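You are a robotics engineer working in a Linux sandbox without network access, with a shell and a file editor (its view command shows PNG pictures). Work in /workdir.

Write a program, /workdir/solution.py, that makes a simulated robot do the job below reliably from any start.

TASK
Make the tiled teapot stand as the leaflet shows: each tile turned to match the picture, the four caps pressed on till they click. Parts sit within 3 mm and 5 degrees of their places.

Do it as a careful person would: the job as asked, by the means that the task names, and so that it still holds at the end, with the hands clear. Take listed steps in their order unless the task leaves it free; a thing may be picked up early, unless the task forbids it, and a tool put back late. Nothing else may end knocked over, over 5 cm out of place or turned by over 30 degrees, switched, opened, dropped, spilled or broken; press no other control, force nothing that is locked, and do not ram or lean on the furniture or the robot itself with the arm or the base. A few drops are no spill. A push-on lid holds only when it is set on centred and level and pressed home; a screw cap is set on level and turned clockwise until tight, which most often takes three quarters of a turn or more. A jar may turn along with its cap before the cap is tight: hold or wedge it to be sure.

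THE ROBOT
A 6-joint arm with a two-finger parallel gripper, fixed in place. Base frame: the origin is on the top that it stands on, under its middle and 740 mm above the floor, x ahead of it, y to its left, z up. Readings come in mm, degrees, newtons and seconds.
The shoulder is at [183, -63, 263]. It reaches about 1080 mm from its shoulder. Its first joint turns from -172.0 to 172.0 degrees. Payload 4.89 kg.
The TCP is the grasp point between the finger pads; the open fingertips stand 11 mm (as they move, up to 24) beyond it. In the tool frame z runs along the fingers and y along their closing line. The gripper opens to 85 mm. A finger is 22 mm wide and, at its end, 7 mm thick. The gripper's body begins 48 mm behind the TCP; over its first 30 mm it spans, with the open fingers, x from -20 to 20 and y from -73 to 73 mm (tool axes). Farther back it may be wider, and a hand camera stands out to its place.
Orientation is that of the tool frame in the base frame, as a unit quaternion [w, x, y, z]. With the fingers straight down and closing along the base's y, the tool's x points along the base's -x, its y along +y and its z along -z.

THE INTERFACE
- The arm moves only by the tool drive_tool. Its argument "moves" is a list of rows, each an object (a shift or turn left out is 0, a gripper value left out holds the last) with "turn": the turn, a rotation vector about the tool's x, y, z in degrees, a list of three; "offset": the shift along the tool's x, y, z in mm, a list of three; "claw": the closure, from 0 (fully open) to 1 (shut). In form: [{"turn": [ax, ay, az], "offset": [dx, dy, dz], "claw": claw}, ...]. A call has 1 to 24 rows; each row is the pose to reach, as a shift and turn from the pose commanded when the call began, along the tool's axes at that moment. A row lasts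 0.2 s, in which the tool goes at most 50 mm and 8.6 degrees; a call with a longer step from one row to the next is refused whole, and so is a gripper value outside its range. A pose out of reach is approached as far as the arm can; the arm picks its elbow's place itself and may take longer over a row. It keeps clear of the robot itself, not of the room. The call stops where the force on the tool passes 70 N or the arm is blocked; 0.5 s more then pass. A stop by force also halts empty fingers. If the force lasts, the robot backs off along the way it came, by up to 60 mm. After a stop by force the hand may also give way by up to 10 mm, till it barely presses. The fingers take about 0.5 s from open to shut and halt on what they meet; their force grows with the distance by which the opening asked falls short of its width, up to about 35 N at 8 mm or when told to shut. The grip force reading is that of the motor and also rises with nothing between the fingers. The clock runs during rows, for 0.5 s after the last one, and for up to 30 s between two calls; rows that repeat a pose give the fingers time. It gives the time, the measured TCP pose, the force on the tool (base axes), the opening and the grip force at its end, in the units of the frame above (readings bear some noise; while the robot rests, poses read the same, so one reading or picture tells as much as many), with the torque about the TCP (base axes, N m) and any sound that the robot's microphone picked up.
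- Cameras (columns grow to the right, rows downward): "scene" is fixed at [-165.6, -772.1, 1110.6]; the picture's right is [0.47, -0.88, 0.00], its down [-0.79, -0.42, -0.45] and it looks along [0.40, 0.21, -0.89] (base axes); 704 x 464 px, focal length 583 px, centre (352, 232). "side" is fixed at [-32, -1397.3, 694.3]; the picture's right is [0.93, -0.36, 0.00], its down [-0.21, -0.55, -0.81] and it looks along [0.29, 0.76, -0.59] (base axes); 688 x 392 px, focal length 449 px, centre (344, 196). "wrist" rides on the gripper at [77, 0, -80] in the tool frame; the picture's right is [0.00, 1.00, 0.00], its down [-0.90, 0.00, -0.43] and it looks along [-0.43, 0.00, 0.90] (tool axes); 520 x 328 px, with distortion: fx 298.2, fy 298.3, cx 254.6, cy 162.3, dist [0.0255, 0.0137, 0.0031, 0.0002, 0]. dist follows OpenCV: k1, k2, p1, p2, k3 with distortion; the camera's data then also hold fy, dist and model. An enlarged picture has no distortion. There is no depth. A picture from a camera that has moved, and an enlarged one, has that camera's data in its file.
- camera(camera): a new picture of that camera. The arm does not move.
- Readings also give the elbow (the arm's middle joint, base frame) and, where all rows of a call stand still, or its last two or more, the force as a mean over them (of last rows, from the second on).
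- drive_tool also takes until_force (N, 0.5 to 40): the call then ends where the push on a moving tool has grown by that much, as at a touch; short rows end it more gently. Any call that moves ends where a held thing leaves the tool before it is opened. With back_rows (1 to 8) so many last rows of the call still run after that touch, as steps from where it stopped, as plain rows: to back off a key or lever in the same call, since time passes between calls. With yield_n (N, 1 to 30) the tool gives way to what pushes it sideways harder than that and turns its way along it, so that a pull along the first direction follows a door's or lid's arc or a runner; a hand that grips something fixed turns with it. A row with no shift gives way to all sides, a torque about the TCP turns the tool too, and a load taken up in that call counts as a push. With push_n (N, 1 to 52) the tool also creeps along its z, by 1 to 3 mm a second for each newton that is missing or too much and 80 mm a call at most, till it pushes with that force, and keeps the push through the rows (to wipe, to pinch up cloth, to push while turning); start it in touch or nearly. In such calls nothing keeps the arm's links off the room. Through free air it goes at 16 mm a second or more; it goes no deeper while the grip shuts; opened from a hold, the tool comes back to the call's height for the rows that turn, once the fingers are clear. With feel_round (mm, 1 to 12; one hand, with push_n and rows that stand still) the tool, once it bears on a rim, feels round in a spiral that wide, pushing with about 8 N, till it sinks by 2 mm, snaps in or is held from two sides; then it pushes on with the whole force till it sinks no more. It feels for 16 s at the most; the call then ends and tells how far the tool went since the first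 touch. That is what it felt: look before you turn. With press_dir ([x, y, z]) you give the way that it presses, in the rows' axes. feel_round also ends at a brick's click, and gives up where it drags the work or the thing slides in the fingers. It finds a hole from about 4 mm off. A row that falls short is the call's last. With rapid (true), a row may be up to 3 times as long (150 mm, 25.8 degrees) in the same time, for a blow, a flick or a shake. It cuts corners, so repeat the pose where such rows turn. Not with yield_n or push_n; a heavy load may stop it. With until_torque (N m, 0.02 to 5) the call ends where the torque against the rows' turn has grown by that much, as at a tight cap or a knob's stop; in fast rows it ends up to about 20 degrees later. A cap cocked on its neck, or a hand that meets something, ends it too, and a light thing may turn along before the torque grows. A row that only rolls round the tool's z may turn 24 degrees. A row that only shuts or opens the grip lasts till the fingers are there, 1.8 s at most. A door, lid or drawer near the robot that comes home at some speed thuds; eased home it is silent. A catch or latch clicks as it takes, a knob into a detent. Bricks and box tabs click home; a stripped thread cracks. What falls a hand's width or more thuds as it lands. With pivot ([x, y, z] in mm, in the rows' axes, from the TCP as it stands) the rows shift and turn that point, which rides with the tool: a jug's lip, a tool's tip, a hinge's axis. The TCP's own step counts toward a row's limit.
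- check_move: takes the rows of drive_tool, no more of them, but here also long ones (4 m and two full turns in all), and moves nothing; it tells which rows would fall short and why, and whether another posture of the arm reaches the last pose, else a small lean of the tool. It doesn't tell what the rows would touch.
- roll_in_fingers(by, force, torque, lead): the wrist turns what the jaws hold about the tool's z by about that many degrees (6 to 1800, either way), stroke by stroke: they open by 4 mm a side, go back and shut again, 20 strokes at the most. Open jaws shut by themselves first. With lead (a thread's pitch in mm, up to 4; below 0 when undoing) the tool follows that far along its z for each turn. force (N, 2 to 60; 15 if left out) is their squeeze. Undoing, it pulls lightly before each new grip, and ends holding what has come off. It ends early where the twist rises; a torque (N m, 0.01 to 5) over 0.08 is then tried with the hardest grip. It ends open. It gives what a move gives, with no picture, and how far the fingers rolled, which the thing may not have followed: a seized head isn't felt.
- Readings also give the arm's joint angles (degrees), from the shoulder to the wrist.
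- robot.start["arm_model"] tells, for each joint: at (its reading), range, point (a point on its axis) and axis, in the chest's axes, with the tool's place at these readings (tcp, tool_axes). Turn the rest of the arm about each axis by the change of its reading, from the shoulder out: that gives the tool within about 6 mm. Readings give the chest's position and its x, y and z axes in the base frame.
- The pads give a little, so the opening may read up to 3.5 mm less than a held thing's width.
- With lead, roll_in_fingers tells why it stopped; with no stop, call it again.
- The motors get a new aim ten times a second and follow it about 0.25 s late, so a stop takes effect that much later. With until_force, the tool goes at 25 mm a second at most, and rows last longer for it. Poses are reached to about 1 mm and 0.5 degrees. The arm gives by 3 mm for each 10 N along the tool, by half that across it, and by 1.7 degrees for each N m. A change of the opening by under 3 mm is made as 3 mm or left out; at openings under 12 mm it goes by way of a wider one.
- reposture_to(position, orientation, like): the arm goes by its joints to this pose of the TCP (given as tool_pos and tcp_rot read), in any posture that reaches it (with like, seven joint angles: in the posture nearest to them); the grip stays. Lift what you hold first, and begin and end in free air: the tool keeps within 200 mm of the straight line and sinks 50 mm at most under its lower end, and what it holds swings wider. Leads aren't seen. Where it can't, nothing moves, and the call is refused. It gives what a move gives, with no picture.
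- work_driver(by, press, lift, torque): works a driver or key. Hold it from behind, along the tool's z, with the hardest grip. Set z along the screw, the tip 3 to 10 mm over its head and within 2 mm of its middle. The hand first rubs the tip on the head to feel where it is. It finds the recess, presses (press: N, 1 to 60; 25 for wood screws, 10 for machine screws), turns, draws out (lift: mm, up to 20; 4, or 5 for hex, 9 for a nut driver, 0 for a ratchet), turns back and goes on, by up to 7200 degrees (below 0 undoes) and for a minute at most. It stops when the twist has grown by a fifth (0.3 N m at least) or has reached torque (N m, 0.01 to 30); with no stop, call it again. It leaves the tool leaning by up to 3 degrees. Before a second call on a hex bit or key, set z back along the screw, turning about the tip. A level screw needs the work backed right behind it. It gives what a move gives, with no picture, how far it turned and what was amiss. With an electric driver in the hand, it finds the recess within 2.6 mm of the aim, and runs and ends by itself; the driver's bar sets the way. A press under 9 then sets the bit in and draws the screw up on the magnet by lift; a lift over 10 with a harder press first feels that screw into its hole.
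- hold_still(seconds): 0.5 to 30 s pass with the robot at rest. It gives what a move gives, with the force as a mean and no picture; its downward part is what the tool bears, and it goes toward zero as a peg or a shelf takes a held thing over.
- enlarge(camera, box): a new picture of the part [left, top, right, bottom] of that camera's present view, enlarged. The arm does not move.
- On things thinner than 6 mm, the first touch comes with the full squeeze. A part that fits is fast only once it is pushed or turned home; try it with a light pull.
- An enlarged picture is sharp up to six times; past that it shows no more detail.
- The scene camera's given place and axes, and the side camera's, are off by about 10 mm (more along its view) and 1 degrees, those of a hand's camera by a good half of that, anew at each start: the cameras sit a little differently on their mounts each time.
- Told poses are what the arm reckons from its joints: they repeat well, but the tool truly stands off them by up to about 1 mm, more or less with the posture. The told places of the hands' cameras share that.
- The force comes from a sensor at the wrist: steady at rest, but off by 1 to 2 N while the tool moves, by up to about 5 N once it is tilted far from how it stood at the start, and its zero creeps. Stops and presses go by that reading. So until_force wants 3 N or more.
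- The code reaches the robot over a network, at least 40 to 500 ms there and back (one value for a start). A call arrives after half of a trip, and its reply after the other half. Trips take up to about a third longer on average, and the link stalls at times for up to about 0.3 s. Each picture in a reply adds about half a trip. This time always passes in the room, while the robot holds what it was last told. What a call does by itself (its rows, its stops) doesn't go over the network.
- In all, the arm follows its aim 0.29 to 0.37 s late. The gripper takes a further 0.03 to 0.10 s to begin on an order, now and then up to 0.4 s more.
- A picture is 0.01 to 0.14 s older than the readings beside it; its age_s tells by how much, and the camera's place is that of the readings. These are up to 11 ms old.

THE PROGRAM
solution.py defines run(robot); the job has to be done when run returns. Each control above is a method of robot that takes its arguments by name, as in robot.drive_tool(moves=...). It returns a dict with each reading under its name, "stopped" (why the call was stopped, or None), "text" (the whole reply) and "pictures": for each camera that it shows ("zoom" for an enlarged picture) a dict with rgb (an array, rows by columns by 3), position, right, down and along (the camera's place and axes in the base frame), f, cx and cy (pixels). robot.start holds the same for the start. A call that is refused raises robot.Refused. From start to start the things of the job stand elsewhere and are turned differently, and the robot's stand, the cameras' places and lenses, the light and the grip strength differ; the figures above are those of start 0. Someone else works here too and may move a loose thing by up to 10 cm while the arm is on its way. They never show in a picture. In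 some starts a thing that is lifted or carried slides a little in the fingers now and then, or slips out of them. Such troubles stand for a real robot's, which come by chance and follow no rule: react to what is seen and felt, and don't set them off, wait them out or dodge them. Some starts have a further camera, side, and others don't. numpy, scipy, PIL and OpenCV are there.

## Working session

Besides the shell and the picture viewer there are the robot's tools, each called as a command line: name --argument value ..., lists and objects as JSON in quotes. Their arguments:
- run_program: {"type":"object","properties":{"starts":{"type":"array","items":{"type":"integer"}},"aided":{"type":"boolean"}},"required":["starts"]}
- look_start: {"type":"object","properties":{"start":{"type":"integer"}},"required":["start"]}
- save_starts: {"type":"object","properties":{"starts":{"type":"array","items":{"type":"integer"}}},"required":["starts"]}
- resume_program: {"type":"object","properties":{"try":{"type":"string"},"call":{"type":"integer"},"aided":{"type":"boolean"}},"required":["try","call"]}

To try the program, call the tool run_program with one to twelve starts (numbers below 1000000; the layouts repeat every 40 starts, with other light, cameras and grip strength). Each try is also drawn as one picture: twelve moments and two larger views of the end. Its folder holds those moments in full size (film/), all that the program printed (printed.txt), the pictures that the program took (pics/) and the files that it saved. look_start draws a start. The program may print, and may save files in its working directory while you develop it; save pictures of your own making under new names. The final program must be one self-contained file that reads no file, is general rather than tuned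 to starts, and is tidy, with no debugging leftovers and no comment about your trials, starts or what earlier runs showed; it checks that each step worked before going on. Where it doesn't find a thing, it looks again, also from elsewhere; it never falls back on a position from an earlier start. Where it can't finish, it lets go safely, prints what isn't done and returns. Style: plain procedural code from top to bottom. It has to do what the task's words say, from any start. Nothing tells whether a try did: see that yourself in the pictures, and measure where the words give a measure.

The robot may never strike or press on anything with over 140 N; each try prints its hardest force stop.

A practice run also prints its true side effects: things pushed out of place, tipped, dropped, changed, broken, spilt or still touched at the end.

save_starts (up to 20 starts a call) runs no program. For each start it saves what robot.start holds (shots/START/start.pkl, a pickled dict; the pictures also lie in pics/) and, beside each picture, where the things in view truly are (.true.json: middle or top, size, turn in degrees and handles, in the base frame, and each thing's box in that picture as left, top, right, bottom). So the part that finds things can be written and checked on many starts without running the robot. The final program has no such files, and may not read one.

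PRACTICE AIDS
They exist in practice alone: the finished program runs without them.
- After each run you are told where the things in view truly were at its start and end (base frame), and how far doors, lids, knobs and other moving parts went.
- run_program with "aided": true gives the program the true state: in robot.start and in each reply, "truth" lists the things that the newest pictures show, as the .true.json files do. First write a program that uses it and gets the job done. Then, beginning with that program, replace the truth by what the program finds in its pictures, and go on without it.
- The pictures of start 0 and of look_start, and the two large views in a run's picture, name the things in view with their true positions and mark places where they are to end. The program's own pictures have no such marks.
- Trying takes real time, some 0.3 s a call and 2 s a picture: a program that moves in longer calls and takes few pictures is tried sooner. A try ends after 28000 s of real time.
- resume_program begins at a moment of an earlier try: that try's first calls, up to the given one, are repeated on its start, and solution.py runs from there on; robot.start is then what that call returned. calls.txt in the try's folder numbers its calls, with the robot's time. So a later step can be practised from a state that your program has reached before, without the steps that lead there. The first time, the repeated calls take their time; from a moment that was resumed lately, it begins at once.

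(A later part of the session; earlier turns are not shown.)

```bash
cd /workdir && wc -l src/*.py && cat src/1_motion.py src/2_shapes.py
```

```text
  443 src/1_motion.py
  133 src/2_shapes.py
  158 src/3_vision.py
   91 src/4_spot.py
  321 src/5_look.py
  477 src/6_handle.py
  112 src/7_main.py
   33 src/collect.py
   51 src/dev.py
   54 src/x_exp.py
 1873 total
"""Assembles the tiled teapot stand in the leaflet's order.

Lengths are in mm and angles in degrees. A pose is a 4 x 4 matrix, in the robot's
base frame unless it is said to be in another one.
"""
import re
from functools import lru_cache
from itertools import product, takewhile
from types import SimpleNamespace

import cv2
import numpy as np
from scipy.ndimage import gaussian_filter1d
from scipy.spatial.transform import Rotation

OPEN = 85.0                # the gripper's widest opening
FINGER_HALF = 11.0         # half a finger's width
TRAVEL_Z = 90.0            # height of the TCP at which a held part clears the stand
SURVEY_Z = 330.0           # height of the TCP at which the hand clears the leaflet
POST = (-110.0, -135.0)    # where the mast on the robot's pedestal stands
COLUMN = 72.0              # the radius of the robot's foot
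BASE_TOP, BOARD_TOP = 14.0, 9.0
PIN_AT, TILE_PITCH = 82.0, 48.0
LEAFLET_LEAN = 30.0
UP = np.array([0.0, 0.0, 1.0])

arm = SimpleNamespace()    # the robot, its last readings and its calibration
room = SimpleNamespace()   # what has been seen on the table


class Trouble(Exception):
    """A step did not work out."""


# ---------------------------------------------------------------- geometry

def pose(x=0.0, y=0.0, z=0.0, rx=0.0, ry=0.0, rz=0.0):
    """The pose with this shift and this rotation vector."""
    T = np.eye(4)
    T[:3, :3] = cv2.Rodrigues(np.radians([float(rx), float(ry), float(rz)]))[0]
    T[:3, 3] = x, y, z
    return T


def numbers(T):
    """The shift and rotation vector of a pose."""
    return np.r_[T[:3, 3], Rotation.from_matrix(T[:3, :3]).as_rotvec(degrees=True)]


def inv(T):
    return np.linalg.inv(T)


def apply(T, points):
    return np.asarray(points, float) @ T[:3, :3].T + T[:3, 3]


def length(v):
    return np.linalg.norm(v, axis=-1)


def unit(v):
    return v / (length(v)[..., None] + 1e-12)


def wrap(angle, period=360.0):
    return (angle + period / 2) % period - period / 2


def bearing(v):
    return np.degrees(np.arctan2(v[1], v[0]))


def heading(T):
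    """Where the x axis of a pose points, seen from above."""
    return bearing(T[:2, 0])


def tilt(T):
    """The angle between the z axis of a pose and straight up."""
    return np.degrees(np.arccos(np.clip(T[2, 2], -1, 1)))


def apart(A, B):
    """The distance between two poses, seen from above."""
    return length(A[:2, 3] - B[:2, 3])


def downward(place, yaw, lean=(0, 0, 0)):
    """The tool pose with the fingers down and the camera towards yaw, then leant over."""
    return pose(*place, *lean) @ pose(rz=yaw) @ pose(rx=180)


def yaw_and_lean(T):
    """The yaw and lean with which downward gives a tool pose."""
    lean = unit(np.cross(T[:3, 2], UP)) * (180 - tilt(T))
    return heading(pose(0, 0, 0, *-lean) @ T), lean


def at_height(T, z):
    return pose(z=z - T[2, 3]) @ T


def box_corners(low, high):
    return np.array(list(product(*zip(low, high))), float)


def box_distance(points, low, high):
    """How far points lie outside a box; below zero inside it."""
    beyond = np.maximum(np.subtract(low, points), np.subtract(points, high))
    return length(np.maximum(beyond, 0)) + np.minimum(beyond.max(-1), 0)


# ---------------------------------------------------------------- the arm's shape

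def tip_reach(width):
    """How far the fingertips stand beyond the TCP at this opening."""
    return np.sqrt(57.15 ** 2 - (width / 2 - 5.7) ** 2) - 32.95


def arm_frames(angles):
    """A point on each joint's axis, the axes and the tool pose at these joint angles."""
    model = arm.model
    T, points, axes = pose(*arm.chest), [], []
    for point, axis, turn in zip(model["point"], model["axis"], angles - model["at"]):
        points.append(apply(T, point))
        axes.append(T[:3, :3] @ axis)
        step = pose(0, 0, 0, *(axis * turn))
        step[:3, 3] = point - step[:3, :3] @ point
        T = T @ step
    tool = pose(*model["tcp"])
    tool[:3, :3] = model["tool_axes"].T
    return np.array(points), np.array(axes), T @ tool


def solve_joints(T, angles):
    """Joint angles near the given ones that reach T, with the joints' places and axes; or None."""
    for _ in range(25):
        points, axes, tool = arm_frames(angles)
        turn = cv2.Rodrigues(T[:3, :3] @ tool[:3, :3].T)[0].ravel()
        miss = np.r_[T[:3, 3] - tool[:3, 3], 200 * turn]
        if length(miss) < 0.3:
            return angles, points, axes
        J = np.c_[np.cross(axes, tool[:3, 3] - points), 200 * axes].T
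        step = np.degrees(J.T @ np.linalg.solve(J @ J.T + 4 * np.eye(6), miss))
        angles = angles + step * min(1, 20 / np.abs(step).max())
    return None


def obstacle_distance(points):
    """How far points are from the leaflet's stand and from the robot's pedestal."""
    distance = box_distance(points, (-165, -190, 55), (165, 105, 100))
    if room.leaflet is None:
        return distance
    sheet = box_distance(apply(inv(room.leaflet @ pose(ry=LEAFLET_LEAN)), points), (0, -213, -10), (20, 213, 303))
    prop = box_distance(apply(inv(room.leaflet), points), (100, -213, -10), (195, 213, 150))
    return np.minimum(distance, np.minimum(sheet, prop))


def hand_balls(T, width):
    """The middles and radii of balls that cover the hand; the first six are the fingers."""
    side = width / 2
    balls = [(0, s * y, z, r) for y, z, r in
             ((side + 3, 12, 11), (side + 6, -10, 14), (side + 12, -35, 20), (44, -66, 22)) for s in (-1, 1)]
    balls = np.array(balls + [(0, 0, -90, 38), (0, 0, -125, 42), (0, 0, -180, 50),
                              (0, 0, -242, 60), (82, 0, -91, 30)], float)
    return apply(T, balls[:, :3]), balls[:, 3]


def hand_room(T, width):
    """The least gap between the hand, with its camera and what it holds, and the obstacles."""
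    middles, radii = hand_balls(T, width)
    gap = (np.minimum(obstacle_distance(middles), reach_of(middles) - COLUMN) - radii).min()
    if arm.held:
        half = half_size(arm.held.kind)
        edges = np.linspace(*np.split(box_corners(-half, half), 2), 9)
        gap = min(gap, obstacle_distance(apply(T @ arm.held.grip, edges)).min())
    return gap


def hand_height(T):
    """How far the hand's body and camera are above the stand or any part that may lie there."""
    middles, radii = hand_balls(T, 0)
    over_stand = length(middles[:, :2] - room.middle[:2]) < 135 + radii
    return (middles[:, 2] - radii - np.where(over_stand, 41, 23))[6:].min()


def reach_of(places):
    """How far places are from the arm's first joint, seen from above."""
    return length(places[..., :2] - arm.hub)


def to_easy_reach(places):
    """The level way from places to the ring round the robot where the arm works best."""
    out = (places - np.r_[arm.hub, 0]) * (1, 1, 0)
    return (500 + 70 * arm.side) * unit(out) - out


def arm_room(path, angles):
    """The least gap that the arm's links keep on a path from these joint angles.

    What a joint has left of its range, and what the elbow lacks of being folded or straight, counts as a gap too.
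    """
    least, (low, high) = np.inf, arm.model["range"].T
    for T in path:
        solved = solve_joints(T, angles)
        if solved is None or least < -15:
            return -np.inf
        angles, points, axes = solved
        shoulder, elbow, wrist1, wrist2 = points[2:6]
        thick = np.r_[np.linspace(shoulder, elbow + 131 * axes[1], 10), [elbow + 20 * axes[1], elbow + 75 * axes[1]]]
        thin = np.r_[np.linspace(elbow, wrist1, 16), np.linspace(wrist1 - 20 * axes[1], wrist2, 5)]
        least = min(least, obstacle_distance(thick).min() - 62, obstacle_distance(thin).min() - 44,
                    thin[:, 2].min() - 85, length(thin[:, :2] - POST).min() - 130,
                    length(apply(T, (0, 0, -230)) - shoulder) - 128, 7 * (158.7 - angles[3]), 4 * (angles[3] - 4),
                    5 * np.minimum(angles - low, high - angles)[low < high].min())
    return least


def wrist_side():
    """1 if the forearm ends on the robot's side of the tool, -1 if it ends beyond it."""
    return int(np.sign(arm.angles[5]))


def usual_angles(T, side):
    """Rough joint angles that reach T with the elbow up and the wrist on this side."""
    out = apply(T, (0, 0, -242))[:2] - arm.hub
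    first = bearing(out) - np.degrees(np.arcsin(min(1, 134 / length(out))))
    raised = np.degrees(np.arcsin(np.clip((length(out) - 20 - 100 * side) / 817, 0.2, 0.95)))
    half_turn = 90 + 90 * side
    return np.array([first, raised, 0, 180 - 2 * raised, half_turn - raised, 90 * side,
                     wrap(first - yaw_and_lean(T)[0] + half_turn)])


def best_posture(*path):
    """The gap that the links keep on a path, and the wrist's side for it.

    The wrist changes sides only with an empty hand, and all work at a place is done from one side.
    """
    at_stand = length(path[-1][:2, 3] - room.middle[:2]) < 130 and path[-1][2, 3] < 200
    for side in [wrist_side()] if arm.held else [arm.side] if at_stand else sorted({arm.side, 1}):
        gap = arm_room(path, usual_angles(path[0], side))
        if gap > 8:
            break
    return gap, side


def can_be_at(T, width):
    return hand_room(T, width) > 3 and best_posture(T)[0] > 12


def above(T, height, up=UP):
    """The tool pose this far above T; aslant where the arm's reach or an overhang asks for it."""
    out, along = unit(to_easy_reach(T[:3, 3])), unit(np.cross(T[:3, 1], UP))
    slants = [*np.outer((0, 0.15, 0.3), out), *np.outer((0.6, 1.2, 2, 3), along * np.sign(along @ out))]
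    poses = [pose(*height * (up + slant)) @ T for slant in slants]
    need = min(8, hand_room(T, arm.width) - 1)
    free = [P for P in poses if all(hand_room(between, arm.width) > need for between in line(T, P, 12))] or poses
    return next((P for P in free[:3] if best_posture(P)[0] > 14), free[0])


# ---------------------------------------------------------------- moving

def line(A, B, step=45.0, turn=8.0):
    """Poses from A (left out) to B, at most one row apart."""
    move = numbers(inv(A) @ B)
    count = int(max(1, np.ceil(length(move[:3]) / step), np.ceil(length(move[3:]) / turn)))
    return [A @ pose(*(move * (k + 1) / count)) for k in range(count)]


def sweep(A, B, spin, curved, detour, timing):
    """Poses from A to B, straight or curved round the robot, while the hand spins."""
    a, b = complex(*(A[:2, 3] - arm.hub)), complex(*(B[:2, 3] - arm.hub))
    (yaw, lean_a), (_, lean_b) = yaw_and_lean(A), yaw_and_lean(B)
    t = np.linspace(0, 1, 600)
    spot = a + (b - a) * t
    if curved:
        spot = np.interp(t, (0, 1), np.abs([a, b])) * np.exp(1j * np.interp(t, (0, 1), np.angle([a, b])))
    place = np.c_[arm.hub[0] + spot.real, arm.hub[1] + spot.imag, np.interp(t, (0, 1), (A[2, 3], B[2, 3]))]
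    place += np.outer(np.interp(t, (0, 0.25, 0.75, 1), (0, 1, 1, 0)), detour)
    turned = spin * np.interp(t, timing, (0, 1))
    effort = np.maximum(length(np.diff(place, axis=0)) / 38,
                        (np.abs(np.diff(turned)) + np.diff(t) * length(lean_b - lean_a)) / 7)
    effort = np.r_[0, np.cumsum(effort + 1e-6)]
    picks = np.searchsorted(effort, np.linspace(0, effort[-1], int(effort[-1]) + 2)[1:-1])
    return [downward(place[k], yaw + turned[k], lean_a + (lean_b - lean_a) * t[k]) for k in picks] + [B]


def rows_for(path):
    """The rows for a path, with turns that run on past half a circle."""
    rows, turn = [], np.zeros(3)
    for T in path:
        move = numbers(inv(arm.aim) @ T)
        turn = move[3:] - 360 * unit(move[3:]) * (length(move[3:] - turn) > 180)
        rows.append({"offset": move[:3].tolist(), "turn": turn.tolist()})
    return rows


def robot_objection(path):
    """What the robot has against a path, such as that it would meet itself; or nothing."""
    rows = list(takewhile(lambda row: length(row["turn"]) < 290, rows_for(path)))
    picks = np.unique(np.linspace(len(rows) - 1, 0, min(24, len(rows))).round().astype(int))
    text = arm.robot.check_move(moves=[rows[k] for k in picks])["text"]
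    if "short by" in text: log("check:", path[-1][:3, 3], text[text.index("("):][:90])  # DEV
    return text if "short by" in text else ""


def note(reply):
    """Keeps the readings of a reply."""
    w, x, y, z = reply["tcp_rot"]
    arm.tool = pose(*reply["tool_pos"], *Rotation.from_quat([x, y, z, w]).as_rotvec(degrees=True))
    arm.angles = np.array(reply["joint angles"], float)
    arm.width = reply["grip_width"]
    arm.force = np.array(reply["ft_force"], float)
    arm.reply = reply
    arm.clicks += len(re.findall("^heard:.*(snap|click)", reply["text"], re.MULTILINE))
    dev_note(reply)  # DEV


def drive(path, width=None, **options):
    """Runs the tool along a path. Returns False if it was stopped or fell short."""
    for first in range(0, len(path), 24):
        piece = path[first:first + 24]
        rows = rows_for(piece)
        if width is not None:
            rows[0]["claw"] = float(np.clip(1 - width / OPEN, 0, 1))
        note(arm.robot.drive_tool(moves=rows, **options))
        if arm.reply["stopped"] or "out of reach" in arm.reply["text"]:
            arm.aim, arm.adrift = arm.tool, True
            return False
        arm.aim = piece[-1]
    return True


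def reposture(T, like=None):
    """Takes the tool by the joints to a pose nearby, in free air. This also gives the robot its aim anew."""
    log("anchor", numbers(inv(T) @ arm.tool))  # DEV
    x, y, z, w = Rotation.from_matrix(T[:3, :3]).as_quat().tolist()
    like = arm.angles if like is None else like
    try:
        note(arm.robot.reposture_to(position=T[:3, 3].tolist(), orientation=[w, x, y, z], like=like.tolist()))
        arm.aim, arm.adrift = T, False
    except arm.robot.Refused:
        log("REPOSTURE refused")  # DEV
        arm.aim = arm.tool
        move(T, T)


def routes(A, B):
    """Paths from A to B that keep the hand off the obstacles, the simplest first."""
    spin = wrap(yaw_and_lean(B)[0] - yaw_and_lean(A)[0])
    back = -room.leaflet[:3, 0] if room.leaflet is not None else np.zeros(3)
    easy = unit(to_easy_reach((A[:3, 3] + B[:3, 3]) / 2))
    need = min(12, hand_room(A, arm.width) - 1, hand_room(B, arm.width) - 1)
    detours = [(0, 0, 0), 50 * (back + UP), 90 * easy + 40 * UP, 130 * UP, 125 * (back + UP),
               130 * easy + 260 * UP, (140, 0, 30)]
    for detour, timing, curved, turn in product(detours, ((0, 1), (0.3, 0.7), (0, 0.4), (0.6, 1)), (True, False),
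                                                (spin, spin - np.copysign(360, spin))):
        path = sweep(A, B, turn, curved, detour, timing)
        if all(hand_room(T, arm.width) > need and hand_height(T) > 10 for T in path):
            yield path


def at_travel_height(T):
    return above(T, max(0, TRAVEL_Z - T[2, 3], 35 - hand_height(T)))


def take_route(T, width, onward, gap):
    """Takes the tool up, over and down to T, on a route that leaves the links about this gap, if there is one."""
    start, end = at_travel_height(arm.aim), at_travel_height(T)
    rise = line(arm.aim, start) if start[2, 3] > arm.aim[2, 3] + 1 else []
    need, asked = min(40, gap, arm_room([arm.aim, *rise], arm.angles)) - 6, 0
    for middle in routes(start, end):
        path = rise + middle + line(end, T, step=25)
        if arm_room([*path, *onward], arm.angles) <= need:
            continue
        objection = robot_objection([*path, *onward])
        if not objection:
            if not drive(path + [T], width) and arm.reply["stopped"]:
                raise Trouble("the arm stopped on its way: " + arm.reply["stopped"])
            arrived = arm.aim is T
            if arrived and (arm.adrift or length((arm.tool - T)[:3, 3]) > 1.8):
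                reposture(T)
            return arrived
        asked += 1
        if "(row 1:" in objection and (rise or asked > 10):
            place = arm.aim[:3, 3]
            reposture(downward(place + 40 * unit(to_easy_reach(place)) + 70 * UP, yaw_and_lean(arm.aim)[0]))
            raise Trouble("the arm was in its own way")
        if asked == (2 if "no clear posture" in objection else 14):
            break
    return False


def swing_wrist(side):
    """Swings the wrist over to a side, at a spot well in front of the leaflet."""
    spots = [apply(pose(*arm.hub, rz=turn), (400, 0, 150)) for turn in range(-110, 111, 10)]
    spots = [spot for spot in spots if apply(inv(room.leaflet), spot)[0] < -300]
    for spot in sorted(spots, key=lambda spot: length(spot - room.middle))[:4]:
        yaw = usual_angles(downward(spot, 0), side)[0] + 90
        T = downward(spot, yaw + 180 * (abs(wrap(yaw - yaw_and_lean(arm.aim)[0])) > 90))
        if take_route(T, None, (), 20):
            reposture(T, usual_angles(T, side))
            log("SWUNG", side, spot, arm.angles)  # DEV
            if wrist_side() == side:
                return
    raise Trouble("the wrist cannot be swung over")


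def travel(T, width=None, onward=()):
    """Takes the tool to T through free air, if there is a way there and on through the onward poses."""
    if hand_room(T, max(arm.width, width or 0)) < 3:
        return False
    end = at_travel_height(T)
    gap, side = best_posture(end, *line(end, T, step=25), *onward)
    if gap > 8 and side != wrist_side():
        swing_wrist(side)
    return gap > 8 and take_route(T, width, onward, gap)


def move(*poses, step=45.0, width=None):
    """Runs the tool straight from pose to pose, over short ways that should be free."""
    path = [T for A, B in zip((arm.aim, *poses), poses) for T in line(A, B, step)]
    if not drive(path, width):
        raise Trouble("the arm did not get there: " + (arm.reply["stopped"] or "out of reach"))


def feel_towards(T, force=5.0, step=2.0):
    """Moves slowly towards T till the tool touches something. Returns how far it fell short."""
    way, adrift = unit((T - arm.aim)[:3, 3]), arm.adrift
    if drive(line(arm.aim, T, step=step), until_force=force):
        return 0.0
    if "as was asked" not in (arm.reply["stopped"] or ""):
        raise Trouble("the arm did not get there: " + (arm.reply["stopped"] or "out of reach"))
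    short = way @ (T - arm.tool)[:3, 3]
    arm.aim, arm.adrift = pose(*-short * way) @ T, adrift
    return short


def push_down(force, **options):
    """Lets the tool push straight down with this force."""
    drive([arm.aim] * 6, push_n=force, press_dir=(-arm.aim[2, :3]).tolist(), **options)
    arm.aim, arm.adrift = arm.tool, True


# ---------------------------------------------------------------- what the things look like
# A part's frame has its origin in the part's middle and z up as it sits in the stand.
# A rail lies along x, its full-length half down. A tile's outer side is towards +x, +y.

GREEN, YELLOW, WHITE = (45, 115, 65), (215, 175, 40), (215, 215, 215)
RED, BLUE = (180, 70, 40), (35, 65, 150)
# Weights on log(red, green, blue) by which a material's edge makes a step of at least 1.
SLATE, BRASS, WOOD, PAPER, DARK = (5, -14, 5), (3.3, 2.2, -5.5), (15, -9, -6), (7, -19, 14), (-2, -2, -2)
TILE_HALF, TILE_THICK = 23.72, 13.0
CAP_HALF = 6.0
TILES = ("flower tile", "border tile", "corner tile")
PARTS = TILES + ("rail", "cap")


def disc(x, y, radius):
    angle = np.radians(np.arange(0, 360, 5))
    return np.c_[x + radius * np.cos(angle), y + radius * np.sin(angle)]


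def petal(root, tip, half_width):
    t = np.linspace(0, 1, 25)
    way = np.subtract(tip, root)
    bulge = np.outer(half_width * np.abs(np.sin(np.pi * t ** 0.8)) ** 0.95, unit(way)[::-1] * (1, -1))
    spine = root + np.outer(t, way)
    return np.r_[spine + bulge, (spine - bulge)[-2:0:-1]]


def lifted(outline, z):
    return np.c_[outline, np.full(len(outline), z)]


def tile_pattern(kind):
    """The painted shapes of a tile as (colour, outline), the undermost first."""
    square = TILE_HALF * np.array([(1, 1), (-1, 1), (-1, -1), (1, -1)])
    if kind == "flower tile":
        rays = disc(0, 0, 1)[::9]
        return ([(GREEN, square)] + [(YELLOW, petal(0.55 * ray, 21.67 * ray, 3.97)) for ray in rays[::2]]
                + [(WHITE, petal(0.2 * ray, 28.67 * ray, 4.11)) for ray in rays[1::2]]
                + [(RED, disc(0, 0, 5.32))])
    if kind == "border tile":
        return ([(BLUE, square), (WHITE, disc(-47.9, 0, 58.65)), (YELLOW, disc(-47.9, 0, 54.3)),
                 (RED, petal((-20.6, 0), (1.38, 0), 3.87))]
                + [(GREEN, petal((-22.5, 0), (-4.2, y), 4.07)) for y in (-15.44, 15.44)]
                + [(WHITE, disc(17.81, y, 2.2)) for y in (-14.47, 0, 14.47)])
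    return ([(BLUE, square), (WHITE, disc(-48.3, -48.3, 59.2)), (YELLOW, disc(-48.3, -48.3, 54.84))]
            + [(WHITE, petal((-4.7, -4.7), tip, 3.64)) for tip in ((17.6, 17.6), (15.17, -2), (-2, 15.17))]
            + [(RED, disc(-4.8, -4.8, 2.92))])


@lru_cache(None)
def tile_face(kind):
    """A tile's face in the middle of a white picture 64 mm wide, at 10 pixels to the mm."""
    face = np.full((640, 640, 3), WHITE, np.uint8)
    for colour, outline in tile_pattern(kind):
        cv2.fillPoly(face, [np.round(outline * 10 + 319.5).astype(np.int32)], colour)
    beside = np.abs(np.arange(640) - 319.5) > 10 * TILE_HALF
    face[beside] = face[:, beside] = WHITE
    return face.astype(np.float32)


def rounded_box(low, high, radius):
    ways = unit(np.array(list(product((-1, 0, 1), repeat=3)), float))
    return (box_corners(np.add(low, radius), np.subtract(high, radius))[:, None] + radius * ways).reshape(-1, 3)


@lru_cache(None)
def bodies(kind):
    """The convex pieces that a thing is made of, as (points, material)."""
    if kind == "leaflet":
        return [(apply(pose(ry=LEAFLET_LEAN), box_corners((0, -210, 0), (0, 210, 300))), PAPER)]
    if kind == "base":
        return [(rounded_box((-97, -97, 0), (97, 97, BASE_TOP), 0.8), SLATE)]
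    if kind == "rail":
        return [(rounded_box((-91, -9, -7), (91, 9, 0), 0.6), WOOD),
                (rounded_box((-72.6, -9, -7), (72.6, 9, 7), 0.6), WOOD)]
    if kind == "cap":
        profile = ((7.6, -CAP_HALF), (7.95, -5.6), (7.95, 4.5), (7.5, 4.9), (4, 5.6), (0, CAP_HALF))
        return [(np.vstack([lifted(disc(0, 0, radius), z) for radius, z in profile]), BRASS)]
    half = np.array([TILE_HALF, TILE_HALF, TILE_THICK / 2])
    return [(box_corners(-half, half), None)]


@lru_cache(None)
def half_size(kind):
    return np.abs(shell(kind, np.eye(4))).max(0)


def shell(kind, T):
    """Points that span a thing at T."""
    return apply(T, np.vstack([points for points, _ in bodies(kind)]))


def shifted(kind, A, B):
    """How far any point of a thing goes, at most, from one pose to another."""
    return length(shell(kind, A) - shell(kind, B)).max()


def walk_round(ring, spacing):
    """Evenly spaced points on a closed line, and the line's direction at each."""
    sides = np.roll(ring, -1, axis=0) - ring
    ends = np.cumsum(length(sides))
    walked = np.arange(spacing / 2, ends[-1], spacing)
    k = np.searchsorted(ends, walked)
    return ring[k] + sides[k] - unit(sides[k]) * (ends[k] - walked)[:, None], unit(sides[k])


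@lru_cache(None)
def markings(kind):
    """Paint edges and hole rims on a part's flat faces: rows of point, direction, colour step."""
    rows = [np.zeros((0, 9))]
    for x, z in product((-PIN_AT, PIN_AT), (0, -7)) if kind == "rail" else ():
        points, ways = walk_round(lifted(disc(x, 0, 3.6), z)[::1 if z == 0 else -1], 0.7)
        rows.append(np.c_[points, ways, np.tile(DARK, (len(points), 1))])
    for _, outline in tile_pattern(kind)[1:] if kind in TILES else ():
        points, ways = walk_round(lifted(outline, TILE_THICK / 2), 1.5)
        inward = ways[:, 1::-1] * (-1, 1)
        probes = np.array([points[:, :2] + inward * step for step in (0.9, 0.25, -0.25, -0.9)])
        column, row = np.clip(probes * 10 + 320, 0, 639).astype(int).transpose(2, 0, 1)
        deep, inside, outside, far = np.log(tile_face(kind)[row, column])
        plain = (length(deep - inside) + length(far - outside) == 0) & (length(inside - outside) > 0)
        rows.append(np.c_[points, ways, 14 * unit(inside - outside)][plain])
    return np.vstack(rows)


def finger_bodies(width):
    """Boxes round the fingers and their links, in the tool frame."""
    side, tip = width / 2, tip_reach(width)
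    pad = np.r_[box_corners((-12, side - 0.5, tip - 40), (12, side + 9, tip + 0.7)),
                box_corners((-13, side, tip - 40), (13, side + 17, tip - 30))]
    link = box_corners((-20, side - 3, -55), (20, side + 35, tip - 36))
    return [points * (1, sign, 1) for points in (pad, link) for sign in (-1, 1)]
```

```bash
cd /workdir && cat src/6_handle.py
```

```text
# ---------------------------------------------------------------- picking up and setting down

def lying_frame(kind, T):
    """The frame of a loose part that has the most upright of its axes for z."""
    if kind == "cap":
        T = pose(*T[:3, 3], rz=bearing(T[:2, 2])) @ pose(ry=tilt(T))
        turns = [pose(ry=angle) for angle in (0, -90, 180)]
    else:
        turns = [pose(rx=angle) for angle in (0, 90, 180, 270)]
    frame = min((T @ turn for turn in turns), key=tilt)
    return pose(*T[:3, 3], rz=heading(frame)) if tilt(frame) < (8 if kind == "cap" else 2) else frame


def grasp_pose(place, T, frame, pitch):
    """The tool pose that grips a part at T across the y axis of a frame on it, and the width."""
    kind = place.kind
    half = np.abs((inv(frame) @ T)[:3, :3]).round() @ half_size(kind)
    if kind == "cap":
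        half = np.where(np.abs((inv(frame) @ T)[:3, 2]) > 0.7, CAP_HALF, half_size(kind)[0])
    # A rail is held by its top alone, unless it can go straight in as a lower one.
    below = 6 - half[2] if kind == "rail" and tilt(T) + tilt(place.pose) > 45 else half[2] - 2
    slope = np.radians(abs(pitch))
    aside = 11 * np.cos(slope)
    if kind == "cap" and pitch:
        aside = min(aside, (below * np.cos(slope) - 1) / np.sin(slope))
    low_corner = np.array([-11 * np.sign(pitch), 0, tip_reach(2 * half[1])])
    # A rail is held so far off its middle that the camera sees one of its ends.
    along = 93 - (arm.camera_mount @ arm.camera_fix)[0, 3] if kind == "rail" else 0
    grasp = frame @ pose(along - aside * np.sign(pitch), 0, -below, rx=180) @ pose(ry=pitch) @ pose(*-low_corner)
    too_low = max(0, 1.5 - fingertips(grasp, 2 * half[1])[:, 2].min())
    return pose(*frame[:3, 2] * too_low / frame[2, 2]) @ grasp, 2 * half[1]


def fingertips(T, width):
    """The outer corners of the fingertips, opened a little from this width."""
    return apply(T, box_corners((-11, -width / 2 - 10, tip_reach(width)), (11, width / 2 + 10, tip_reach(width))))


def edge_map(kind, T, view):
    """Where a view shows edges of things other than the part at T."""
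    scale = project(view, T[:3, 3])[1]
    shades = cv2.GaussianBlur(np.log(view.rgb + 15), (0, 0), 0.6 * scale)
    steepness = length(np.dstack(np.gradient(shades, axis=(0, 1)))) * scale
    bare = SimpleNamespace(**{**vars(view), "clear": view.clear.copy()})
    for corner in box_corners((-1.5, -1.5, 0), (1.5, 1.5, 0)):
        hide(bare, shell(kind, T) + corner)
    return np.float32(steepness > 0.13) * bare.clear


def under_fingers(frame, width):
    """Points in the plane of a frame on which the fingers come down to grip something this wide."""
    across = width / 2 + np.arange(1, 14)
    return apply(frame, np.dstack(np.meshgrid(np.arange(-13, 14), np.r_[across, -across], 0)))


def clutter(frame, width, views, edge_maps):
    """The share of the ground under the open fingers that is crossed by edges of other things."""
    ground = under_fingers(frame, width)
    return np.mean([sample(edges, project(view, ground)[0]) for view, edges in zip(views, edge_maps)])


def seats(place, grip, width):
    """The poses in the base's frame in which a part that is held like this can be put in."""
    # With the camera over the stand, a cap is seen against the table, not against the wood.
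    yaw = bearing((room.base - room.base @ place.pose)[:2, 3]) if place.kind == "cap" else present_yaw()
    found = []
    for turn in range(0, 360, place.symmetry):
        seat = place.pose @ pose(rz=turn)
        T = pose(*place.entry) @ seat @ inv(grip)
        if tilt(T) > 155 and (place.closing is None or abs(T[place.closing, 1]) > 0.9):
            found.append((abs(wrap(yaw_and_lean(room.base @ T)[0] - yaw)), turn, seat, room.base @ T))
    for _, _, seat, T in sorted(found):
        if all(can_be_at(T @ pose(rz=turn), width + 10) for turn in (-3, 3)):
            yield seat


def on_the_stand(points):
    """Whether any of the points lies in a pin or in a part that is fitted."""
    points = apply(inv(room.base), points)
    return bool(((length(np.abs(points[..., :2]) - PIN_AT) < 5) & (points[..., 2] < 37)).any()) or any(
        box_distance(apply(inv(place.seen), points), -half_size(place.kind), half_size(place.kind)).min() < 0.5
        for place in room.places if place.seen is not None)


def grasp_plans(place, T, views):
    """Ways to grip a part, the best first: the tool pose, the width, how the tool has to stand
    to set the part down, and whether the grip lets it go straight to its place."""
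    kind, frame = place.kind, lying_frame(place.kind, T)
    edge_maps = [edge_map(kind, T, view) for view in views]
    turn_over = upset(T, place) > 50
    on_side = abs(tilt(T) - 90) < 45
    # Close to the robot's shoulder, a part can be put in only with the tool leaning away from it.
    lean = 10 * np.ceil(max(0, 197 - reach_of(apply(room.base, place.pose[:3, 3] + place.entry))) / 38)
    plans = []
    for turn, shift in product(range(0, 360, 180 if kind == "rail" or on_side else 15 if kind == "cap" else 90),
                               {"rail": (0, 25, -25), "cap": (0, 6, -6)}.get(kind, (0, 12, -12, 24, -24))):
        turned = frame @ pose(rz=turn) @ pose(shift)
        grasp, width = grasp_pose(place, T, turned, 0)
        cost = 200 * clutter(turned, width, views, edge_maps) + 10 * (inv(turned) @ grasp)[2, 3]
        tips = grasp @ pose(z=tip_reach(width))
        cost += 300 * on_the_stand(under_fingers(tips, width))
        cost += 200 * sum(apart(tips, bad) < 6 and abs(tips[:3, 1] @ bad[:3, 1]) > 0.9 for bad in room.bad_grips)
        cost += abs(wrap(heading(turned) - present_yaw())) / 40 + (30 + abs(shift) if shift else 0)
        for pitch in (0,) if shift else (0, 10, -10, 20, -20, 30, -30, 40, 50):
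            grasp, width = grasp_pose(place, T, turned, pitch)
            tight = max(0, 15 - hand_room(grasp, width + 9))
            plans.append((cost + tight + abs(pitch) + 100, grasp, width, pose(ry=pitch), False))
            if not turn_over and abs(pitch) == lean and not shift:
                plans.append((cost + tight, grasp, width, pose(ry=pitch), True))
            elif turn_over and pitch == (50 if kind == "cap" else 0):
                for stance in [pose(ry=-33)] if kind == "cap" else [pose(rx=50), pose(rx=-50)]:
                    if upset(pose(rx=180) @ stance @ inv(grasp) @ T, place) < upset(T, place) - 30:
                        plans.append((cost + tight, grasp, width, stance, False))
    for cost, grasp, width, stance, direct in sorted(plans, key=lambda plan: plan[0]):
        if hand_height(grasp) > 2 and can_be_at(grasp, width + 9):
            seat = next(seats(place, inv(grasp) @ T, width), None)
            if not direct or (seat is not None and best_posture(grasp)[1] == arm.side):
                log("plan cost", cost, "yaw", yaw_and_lean(grasp)[0], "lean", 180 - tilt(grasp), "stance", numbers(stance)[3:], direct, "room", hand_room(grasp, width + 9))  # DEV
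                yield grasp, width, stance, direct


def hold(width):
    """Drives the fingers to this opening and waits for them."""
    move(arm.aim, width=width)


def sits_in_fingers():
    """Measures how the part sits in the fingers. False if it is gone, or has slid beyond telling.

    One picture gives a tile's whole pose, but that of a plain part only while it stays as it was gripped.
    """
    DEV.tag = "held"  # DEV
    held = arm.held
    slack = {"rail": (4, 0.1, 0.1, 0.1, 0.6, 0.1), "cap": (2, 2, 0.1, 0.5, 0.5, 0)}.get(held.kind, (6, 6, 6, 9, 9, 9))
    view = take_view(shell(held.kind, arm.tool @ held.grip), 10, of_held=True)
    expected = arm.tool @ held.grip
    for reach in (2.5, 6, 12) if held.kind in TILES else (2.5,):
        T, quality = measure(held.kind, expected, [view], reach, slack)
        log("held", numbers(inv(arm.tool) @ T @ inv(expected) @ arm.tool)[3:], (inv(arm.tool) @ T)[:3, 3] - held.grip[:3, 3], "at", (inv(arm.tool) @ T)[:3, 3], "q", quality, "w", arm.width, dev_truth(held.kind, T)); dev_mark(held.kind, T)  # DEV
        stayed = shifted(held.kind, T, expected) < (1.6 if held.kind == "cap" else 2.6)
        if (stayed and quality > 0.5) or (held.kind in TILES and quality > 0.7):
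            held.grip = inv(arm.tool) @ T
            return True
    return False


def check_grip():
    """Makes sure how the part sits in the fingers. A tile may mirror a lamp, so the hand is then turned for it."""
    if sits_in_fingers():
        return
    here, turns = arm.aim, (60, -60) if arm.held.kind in TILES else ()
    if not (any(travel(here @ pose(rz=turn)) and sits_in_fingers() for turn in turns) and travel(here)):
        raise Trouble(f"the {arm.held.kind} has slid in the fingers")


def pick_up(place, T, views):
    """Picks up the part at T. Returns whether it is held so that it can go to its place."""
    kind, up = place.kind, lying_frame(place.kind, T)[:3, 2]
    for grasp, width, stance, direct in grasp_plans(place, T, views):
        if abs(arm.width - width - 9) > 1:
            hold(width + 9)
        if travel(above(grasp, 45, up), None, [grasp]):
            break
    else:
        raise Trouble(f"the {kind} is out of the hand's reach")
    room.bad_grips.append(grasp @ pose(z=tip_reach(width)))     # till it has proved good

    DEV.tag = "pregrasp"  # DEV
    now, quality = measure(kind, T, [take_view(shell(kind, T), 10)], 3, (2, 2, 0.5, 0.3, 0.3, 1))
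    log("pregrasp", numbers(inv(T) @ now), quality); dev_mark(kind, now)  # DEV
    if quality < (0.35 if kind in TILES else 0.5) or apart(now, T) > 2.5:
        raise Trouble(f"the {kind} is no longer where it was seen")
    grasp = pose(*(now - T)[:2, 3]) @ grasp
    move(above(grasp, 18, up), step=15)
    if feel_towards(grasp, step=3) > 1:
        move(above(grasp, 30, up), step=15)
        raise Trouble(f"the fingers met something on their way round the {kind}")

    hold(max(0, width - 14))
    log("gripped", arm.width, "of", width, "force", arm.force, numbers(inv(grasp) @ arm.tool))  # DEV
    if not -4.5 < arm.width - width < 2:
        hold(width + 9)
        raise Trouble(f"the fingers missed the {kind}")
    grip = inv(arm.tool) @ now
    arm.held = SimpleNamespace(kind=kind, width=width, grasp=grasp, stance=stance, grip=pose(y=-grip[1, 3]) @ grip)
    if feel_towards(above(grasp, 40), 10, 4) or not (kind in TILES or sits_in_fingers()):
        feel_towards(grasp, 4, 4)
        release()
        raise Trouble(f"the {kind} did not come up cleanly")
    room.bad_grips.pop()
    room.hints = [hint for hint in room.hints if not covers(kind, T, hint.pose[:3, 3], 8)]
    return direct and wrist_side() == arm.side


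def release():
    """Opens the fingers just enough and draws them away."""
    held, arm.held = arm.held, None
    hold(held.width + 6)
    move(arm.aim @ pose(z=-30), step=10)


def resting_pose(held, middle, yaw):
    """The tool pose with this yaw that sets a held part down at a spot."""
    T = downward(middle, yaw) @ held.stance
    T = pose(*middle - (T @ held.grip)[:3, 3]) @ T
    return pose(z=-np.r_[shell(held.kind, T @ held.grip), fingertips(T, held.width)][:, 2].min()) @ T


def has_room(held, T, taken):
    """Whether the hand at T and the part that it holds keep clear of what lies at these places."""
    middles, radii = hand_balls(T, held.width)
    return (hand_height(T) > -20 and hand_room(T, held.width) > 20
            and not covers(held.kind, lying_frame(held.kind, T @ held.grip), taken, 36).any()
            and (length(taken[:, None] + 12 * UP - middles) > radii + 20).all())


def resting_poses(held):
    """Tool poses that set a held part down on the bare table; the last one puts it back where it lay."""
    for middle, taken in free_spots():
        poses = [resting_pose(held, middle, yaw) for yaw in yaws_near(present_yaw(), 15)]
        poses = [T for T in poses if has_room(held, T, taken)]
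        if poses:
            taken = taken_now(middle, 125 if held.kind == "rail" else 60)
            yield from (T for T in poses if has_room(held, T, taken))
    yield held.grasp


def set_down():
    """Sets the held part down, to be picked up anew."""
    held = arm.held
    T = next((T for T in resting_poses(held) if travel(pose(z=30) @ T, None, [T])), None)
    if T is None:
        raise Trouble(f"there is nowhere to set the {held.kind} down")
    feel_towards(pose(z=-6) @ T, 4, 3)
    log("set down", arm.tool[2, 3] - T[2, 3], numbers(arm.tool @ held.grip)[:3], tilt(arm.tool @ held.grip))  # DEV
    add_hint(held.kind, at_height(arm.tool @ held.grip, 8), 1.5)
    room.used_spots.append((T @ held.grip)[:3, 3])
    release()


def fetch(place):
    """Gets a part for a place into the hand, by way of the bare table if it lies badly."""
    for _ in range(6):
        if pick_up(place, *find_part(place)):
            return
        set_down()
    raise Trouble(f"no {place.kind} could be turned the right way up")


# ---------------------------------------------------------------- putting parts in

def check_base():
    """Looks whether the base still stands where it did, and measures it anew if not."""
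    T, quality = measure("base", room.base, corner_views(square_yaw()), 3, (2, 2, 0, 0, 0, 1))
    log("base check", numbers(inv(room.base) @ T)[[0, 1, 5]], quality); dev_mark("base", T)  # DEV
    if quality < 0.5 or shifted("base", T, room.base) > 1.2:
        measure_base(12 if quality < 0.5 else 4)


def take_side(place):
    """Puts the wrist beyond the tool for a place too near the robot for the elbow to fold up for it.

    The arm's small errors change with the side, so the base is then measured anew.
    """
    side = 1 if reach_of(apply(room.base, place.pose[:3, 3])) - half_size(place.kind)[0] > 295 else -1
    if side != arm.side:
        arm.side = side
        measure_base(4)


def line_up(goal, lift):
    """Holds the part this high over its goal, approaching anew if the arm lands badly."""
    grip = arm.held.grip
    T = pose(z=lift) @ goal @ inv(grip)
    ends = np.outer((-1, 1), half_size(arm.held.kind) * (1, 1, 0))
    for attempt in range(3):
        move(pose(2, 2, 3) @ T @ pose(rz=1.2 + 0.1 * attempt), T, T)
        off = (apply(arm.tool @ grip, ends) - apply(goal, ends))[:, :2]
        if length(off).max() < 0.65:
            break
    log("lined up", attempt, off.ravel())  # DEV


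def lower(place, goal):
    """Lowers the held part towards its goal, feeling round for the pins if it bears on them.

    Returns whether it has gone in. One that has slid onto a pin is not pulled off again.
    """
    def height():
        return (arm.tool @ arm.held.grip - goal)[2, 3]

    line_up(goal, place.lift)
    feel_towards(pose(z=-place.lift - (0 if place.entry[2] else 2.5)) @ arm.aim)
    log("lowered", numbers(inv(goal) @ arm.tool @ arm.held.grip), "F", arm.force, arm.reply["wrist_torque"])  # DEV
    gone_in = place.lift - 8.5 if place.kind == "rail" else 4.5
    for width in () if place.kind in TILES else (1.5, 3):
        if height() > gone_in:
            push_down(8, feel_round=width)
            log("felt round", numbers(inv(goal) @ arm.tool @ arm.held.grip), "F", arm.force, arm.reply["wrist_torque"])  # DEV
    if height() < -1:
        move(pose(z=-height()) @ arm.aim)
    return height() < gone_in and apart(arm.tool @ arm.held.grip, goal) < 6


def slot_middle(place):
    """How far the middle of the gap that a tile goes into lies off its place, along y."""
    sides = [other.seen[1, 3] + np.sign(place.pose[1, 3] - other.pose[1, 3]) * half_size(other.kind)[1]
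             for other in room.places if other.seen is not None
             and 1 < abs(other.pose[1, 3] - place.pose[1, 3]) < 50
             and abs(other.pose[0, 3] - place.pose[0, 3]) < half_size(other.kind)[0]]
    return np.mean(sides) - place.pose[1, 3] if place.kind in TILES and len(sides) == 2 else 0.0


def put_in(place):
    """Lowers the held part into its place and lets go of it there."""
    check_base()
    for attempt, dy in enumerate((0, 0.6, -0.6, 0, 1.1, -1.1) if place.kind in TILES else (0, 0, 0, 0)):
        if attempt == 3:
            measure_base(3)
        for seat in seats(place, arm.held.grip, arm.held.width):
            home = room.base @ pose(y=dy + slot_middle(place)) @ seat
            goal = pose(*room.base[:3, :3] @ place.entry) @ home
            T = goal @ inv(arm.held.grip)
            if travel(pose(z=40) @ T, None, [T]):
                break
        else:
            raise Trouble(f"the arm cannot bring the {place.kind} to its place like this")
        check_grip()
        if lower(place, goal):
            if place.kind == "border tile" and place.entry[0]:
                move(pose(z=1) @ arm.aim)
                feel_towards(pose(*(home - goal)[:2, 3]) @ arm.aim)
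            release()
            return
        move(pose(z=12) @ arm.aim, step=6)
    raise Trouble(f"the {place.kind} does not go into its place")


def fingertips_to(point, yaws):
    """Brings the shut fingertips to a point in the base's frame, as upright as the arm can."""
    point = apply(room.base, point)
    axes = np.cross(UP, [unit(to_easy_reach(point)), -room.leaflet[:3, 0]])
    yaws = sorted(heading(room.base) + np.array(yaws), key=lambda yaw: abs(wrap(yaw - present_yaw())))
    for lean, axis, skew, yaw in product((0, 4, 8, 13, 19), axes, (0, 10, -10), yaws):
        T = downward(point + 0.14 * lean * UP, yaw + skew, lean * axis) @ pose(z=-tip_reach(0))
        if travel(T, 0, [pose(z=-20) @ T]):
            return
    raise Trouble("the fingertips cannot get to the stand")


def measure_placed(place, views):
    """The pose in the base's frame at which the views show the part in a place, or None."""
    slack = (5, 5, 0.2, 1, 1, 4) if place.kind in TILES else (0.3, 0.1, 0.1, 0, 0, 0.05)
    guesses = [room.base @ pose(x) @ place.pose for x in np.unique(np.linspace(0, place.entry[0], 3))]
    T, quality = max((measure(place.kind, T, views, 4, slack) for T in guesses), key=lambda fit: fit[1])
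    log("placed", place.kind, (inv(room.base) @ T - place.pose)[:3, 3], numbers(inv(room.base @ place.pose) @ T)[3:], "q", quality); dev_mark(place.kind, T)  # DEV
    return inv(room.base) @ T if quality > (0.6 if place.kind in TILES else 0.45) else None


def look_at_placed(place):
    """Looks closely at the tile or rail in a place. Returns its pose in the base's frame, or None."""
    DEV.tag = "placed"  # DEV
    home = room.base @ place.pose
    yaw = present_yaw() if place.kind in TILES else bearing((home - room.base)[:2, 3])
    for turn in (0, 50, -50):
        if look_at(home[:3, 3], 190, yaws_near(yaw + turn)):
            view = take_view(shell(place.kind, home), 18)
            seen = measure_placed(place, [view if place.kind in TILES else without_fitted(view)])
            if seen is not None:
                return seen
    return None


def sticks_out(place, seen):
    """The directions in which a tile is in the way of an upper rail or a tile that is still to come."""
    ways = []
    for other in room.places if place.kind in TILES else ():
        x, y = (other.pose - place.pose)[:2, 3].round()
        rail, tile = other.kind == "rail" and 0 < abs(x) < 50, x == 0 and abs(y) == TILE_PITCH
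        if other.seen is None and (rail or tile):
            way = np.sign((x, 0, 0) if rail else (0, y, 0))
            if ((shell(place.kind, seen) - place.pose[:3, 3]) @ way).max() > (24.7 if rail else 25):
                ways.append(way)
    return ways


def sits_well(place, seen):
    if seen is None or sticks_out(place, seen):
        return False
    off = numbers(inv(place.pose) @ seen)
    return length(off[:3]) < 2.4 and length(off[3:]) < 4


def push_tile_in(place, seen, extra):
    """Pushes a tile with the fingertips, from the side on which it sticks out, up to its place."""
    out = sticks_out(place, seen)[0]
    start = seen[:3, 3] * (1, 1, 0) + (TILE_HALF + FINGER_HALF + 3) * out + 38 * UP
    fingertips_to(start, bearing(out) + np.array([0, 180]))
    if feel_towards(pose(z=-19) @ arm.aim, step=4) > 2:
        raise Trouble("the fingertips met something beside the tile")
    distance, out = (seen - place.pose)[:3, 3] @ out + 2.8 + extra, room.base[:3, :3] @ out
    feel_towards(pose(*-distance * out) @ arm.aim, 8, 3)
    log("pushed", distance, arm.force, (inv(room.base) @ arm.tool)[:3, 3])  # DEV
    move(pose(*4 * out) @ arm.aim, pose(*4 * out + 25 * UP) @ arm.aim)


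def press_rail(place):
    """Presses a rail down, end by end, till both ends are felt to be at their height."""
    heights = [np.inf]
    for vigour, end in product((1, 1.6, 2.2, 2.2), (-1, 1)):
        fingertips_to(apply(place.pose, (55 * end, 0, 0)) + 36 * UP, heading(place.pose) + np.array([0, 180]))
        heights.append(feel_towards(pose(z=-36) @ arm.aim, 10, 3) - half_size("rail")[2])
        log("rail top", tip_height(), heights[-1], arm.force)  # DEV
        if heights[-1] > 3:     # its shoulder bears on the rail below, and has to be rubbed off it
            way = -2.75 * end * (room.base @ place.pose)[:3, 0] - 4 * UP
            move(pose(z=-3 * vigour) @ arm.aim, pose(*vigour * way) @ arm.aim, step=1)
            log("rubbed", tip_height(), arm.force)  # DEV
        move(pose(z=25) @ arm.aim)
        if np.abs(heights[-2:]).max() < 1.6:
            return
    raise Trouble("the rail does not lie flat in its place")


def press_cap(place):
    """Presses a cap down on its pin, harder and harder, till it clicks."""
    for _ in range(2):
        if arm.clicks:
            return
        fingertips_to(place.pose[:3, 3] + 22 * UP, range(0, 360, 45))
        if not 5 < feel_towards(pose(z=-22) @ arm.aim, 4) < 12:
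            raise Trouble("the cap is not felt on its pin")
        log("cap top", tip_height(), arm.force)  # DEV
        for force in (30, 42, 52):
            push_down(force)
            log("pressed", force, tip_height(), arm.force)  # DEV
            if arm.clicks:
                break
        move(pose(z=45) @ arm.aim, step=10)
    if not arm.clicks:
        raise Trouble("the cap does not click")


def settle(place):
    """Brings the part that is in a place fully home, and makes sure that it is."""
    place.seen = None
    add_hint(place.kind, room.base @ place.pose, 3)
    if place.kind == "cap":
        press_cap(place)
    if place.kind == "rail":
        press_rail(place)
        check_base()
    for attempt in range(5):
        seen = place.pose if place.kind == "cap" else look_at_placed(place)
        if sits_well(place, seen):
            place.seen = seen
            room.hints = [hint for hint in room.hints if apart(hint.pose, room.base @ seen) > 10]
            return
        if seen is None or not sticks_out(place, seen):
            break
        push_tile_in(place, seen, 0.3 * attempt)
    raise Trouble(f"the {place.kind} does not sit in its place")


def review(littered):
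    """Looks over the tiles, and settles any that has shifted. On a littered stand one may be hidden."""
    DEV.tag = "review"  # DEV
    check_base()
    views = [take_view(shell("base", room.base)) for yaw in square_yaw() + np.array([0, 180])
             if look_at(apply(room.base, 27 * UP), 250, yaws_near(yaw))]
    for place in (place for place in room.places if place.kind in TILES):
        seen = measure_placed(place, views)
        if sits_well(place, seen):
            place.seen = seen
        elif place.seen is not None and (seen is not None or not littered):
            settle(place)
```

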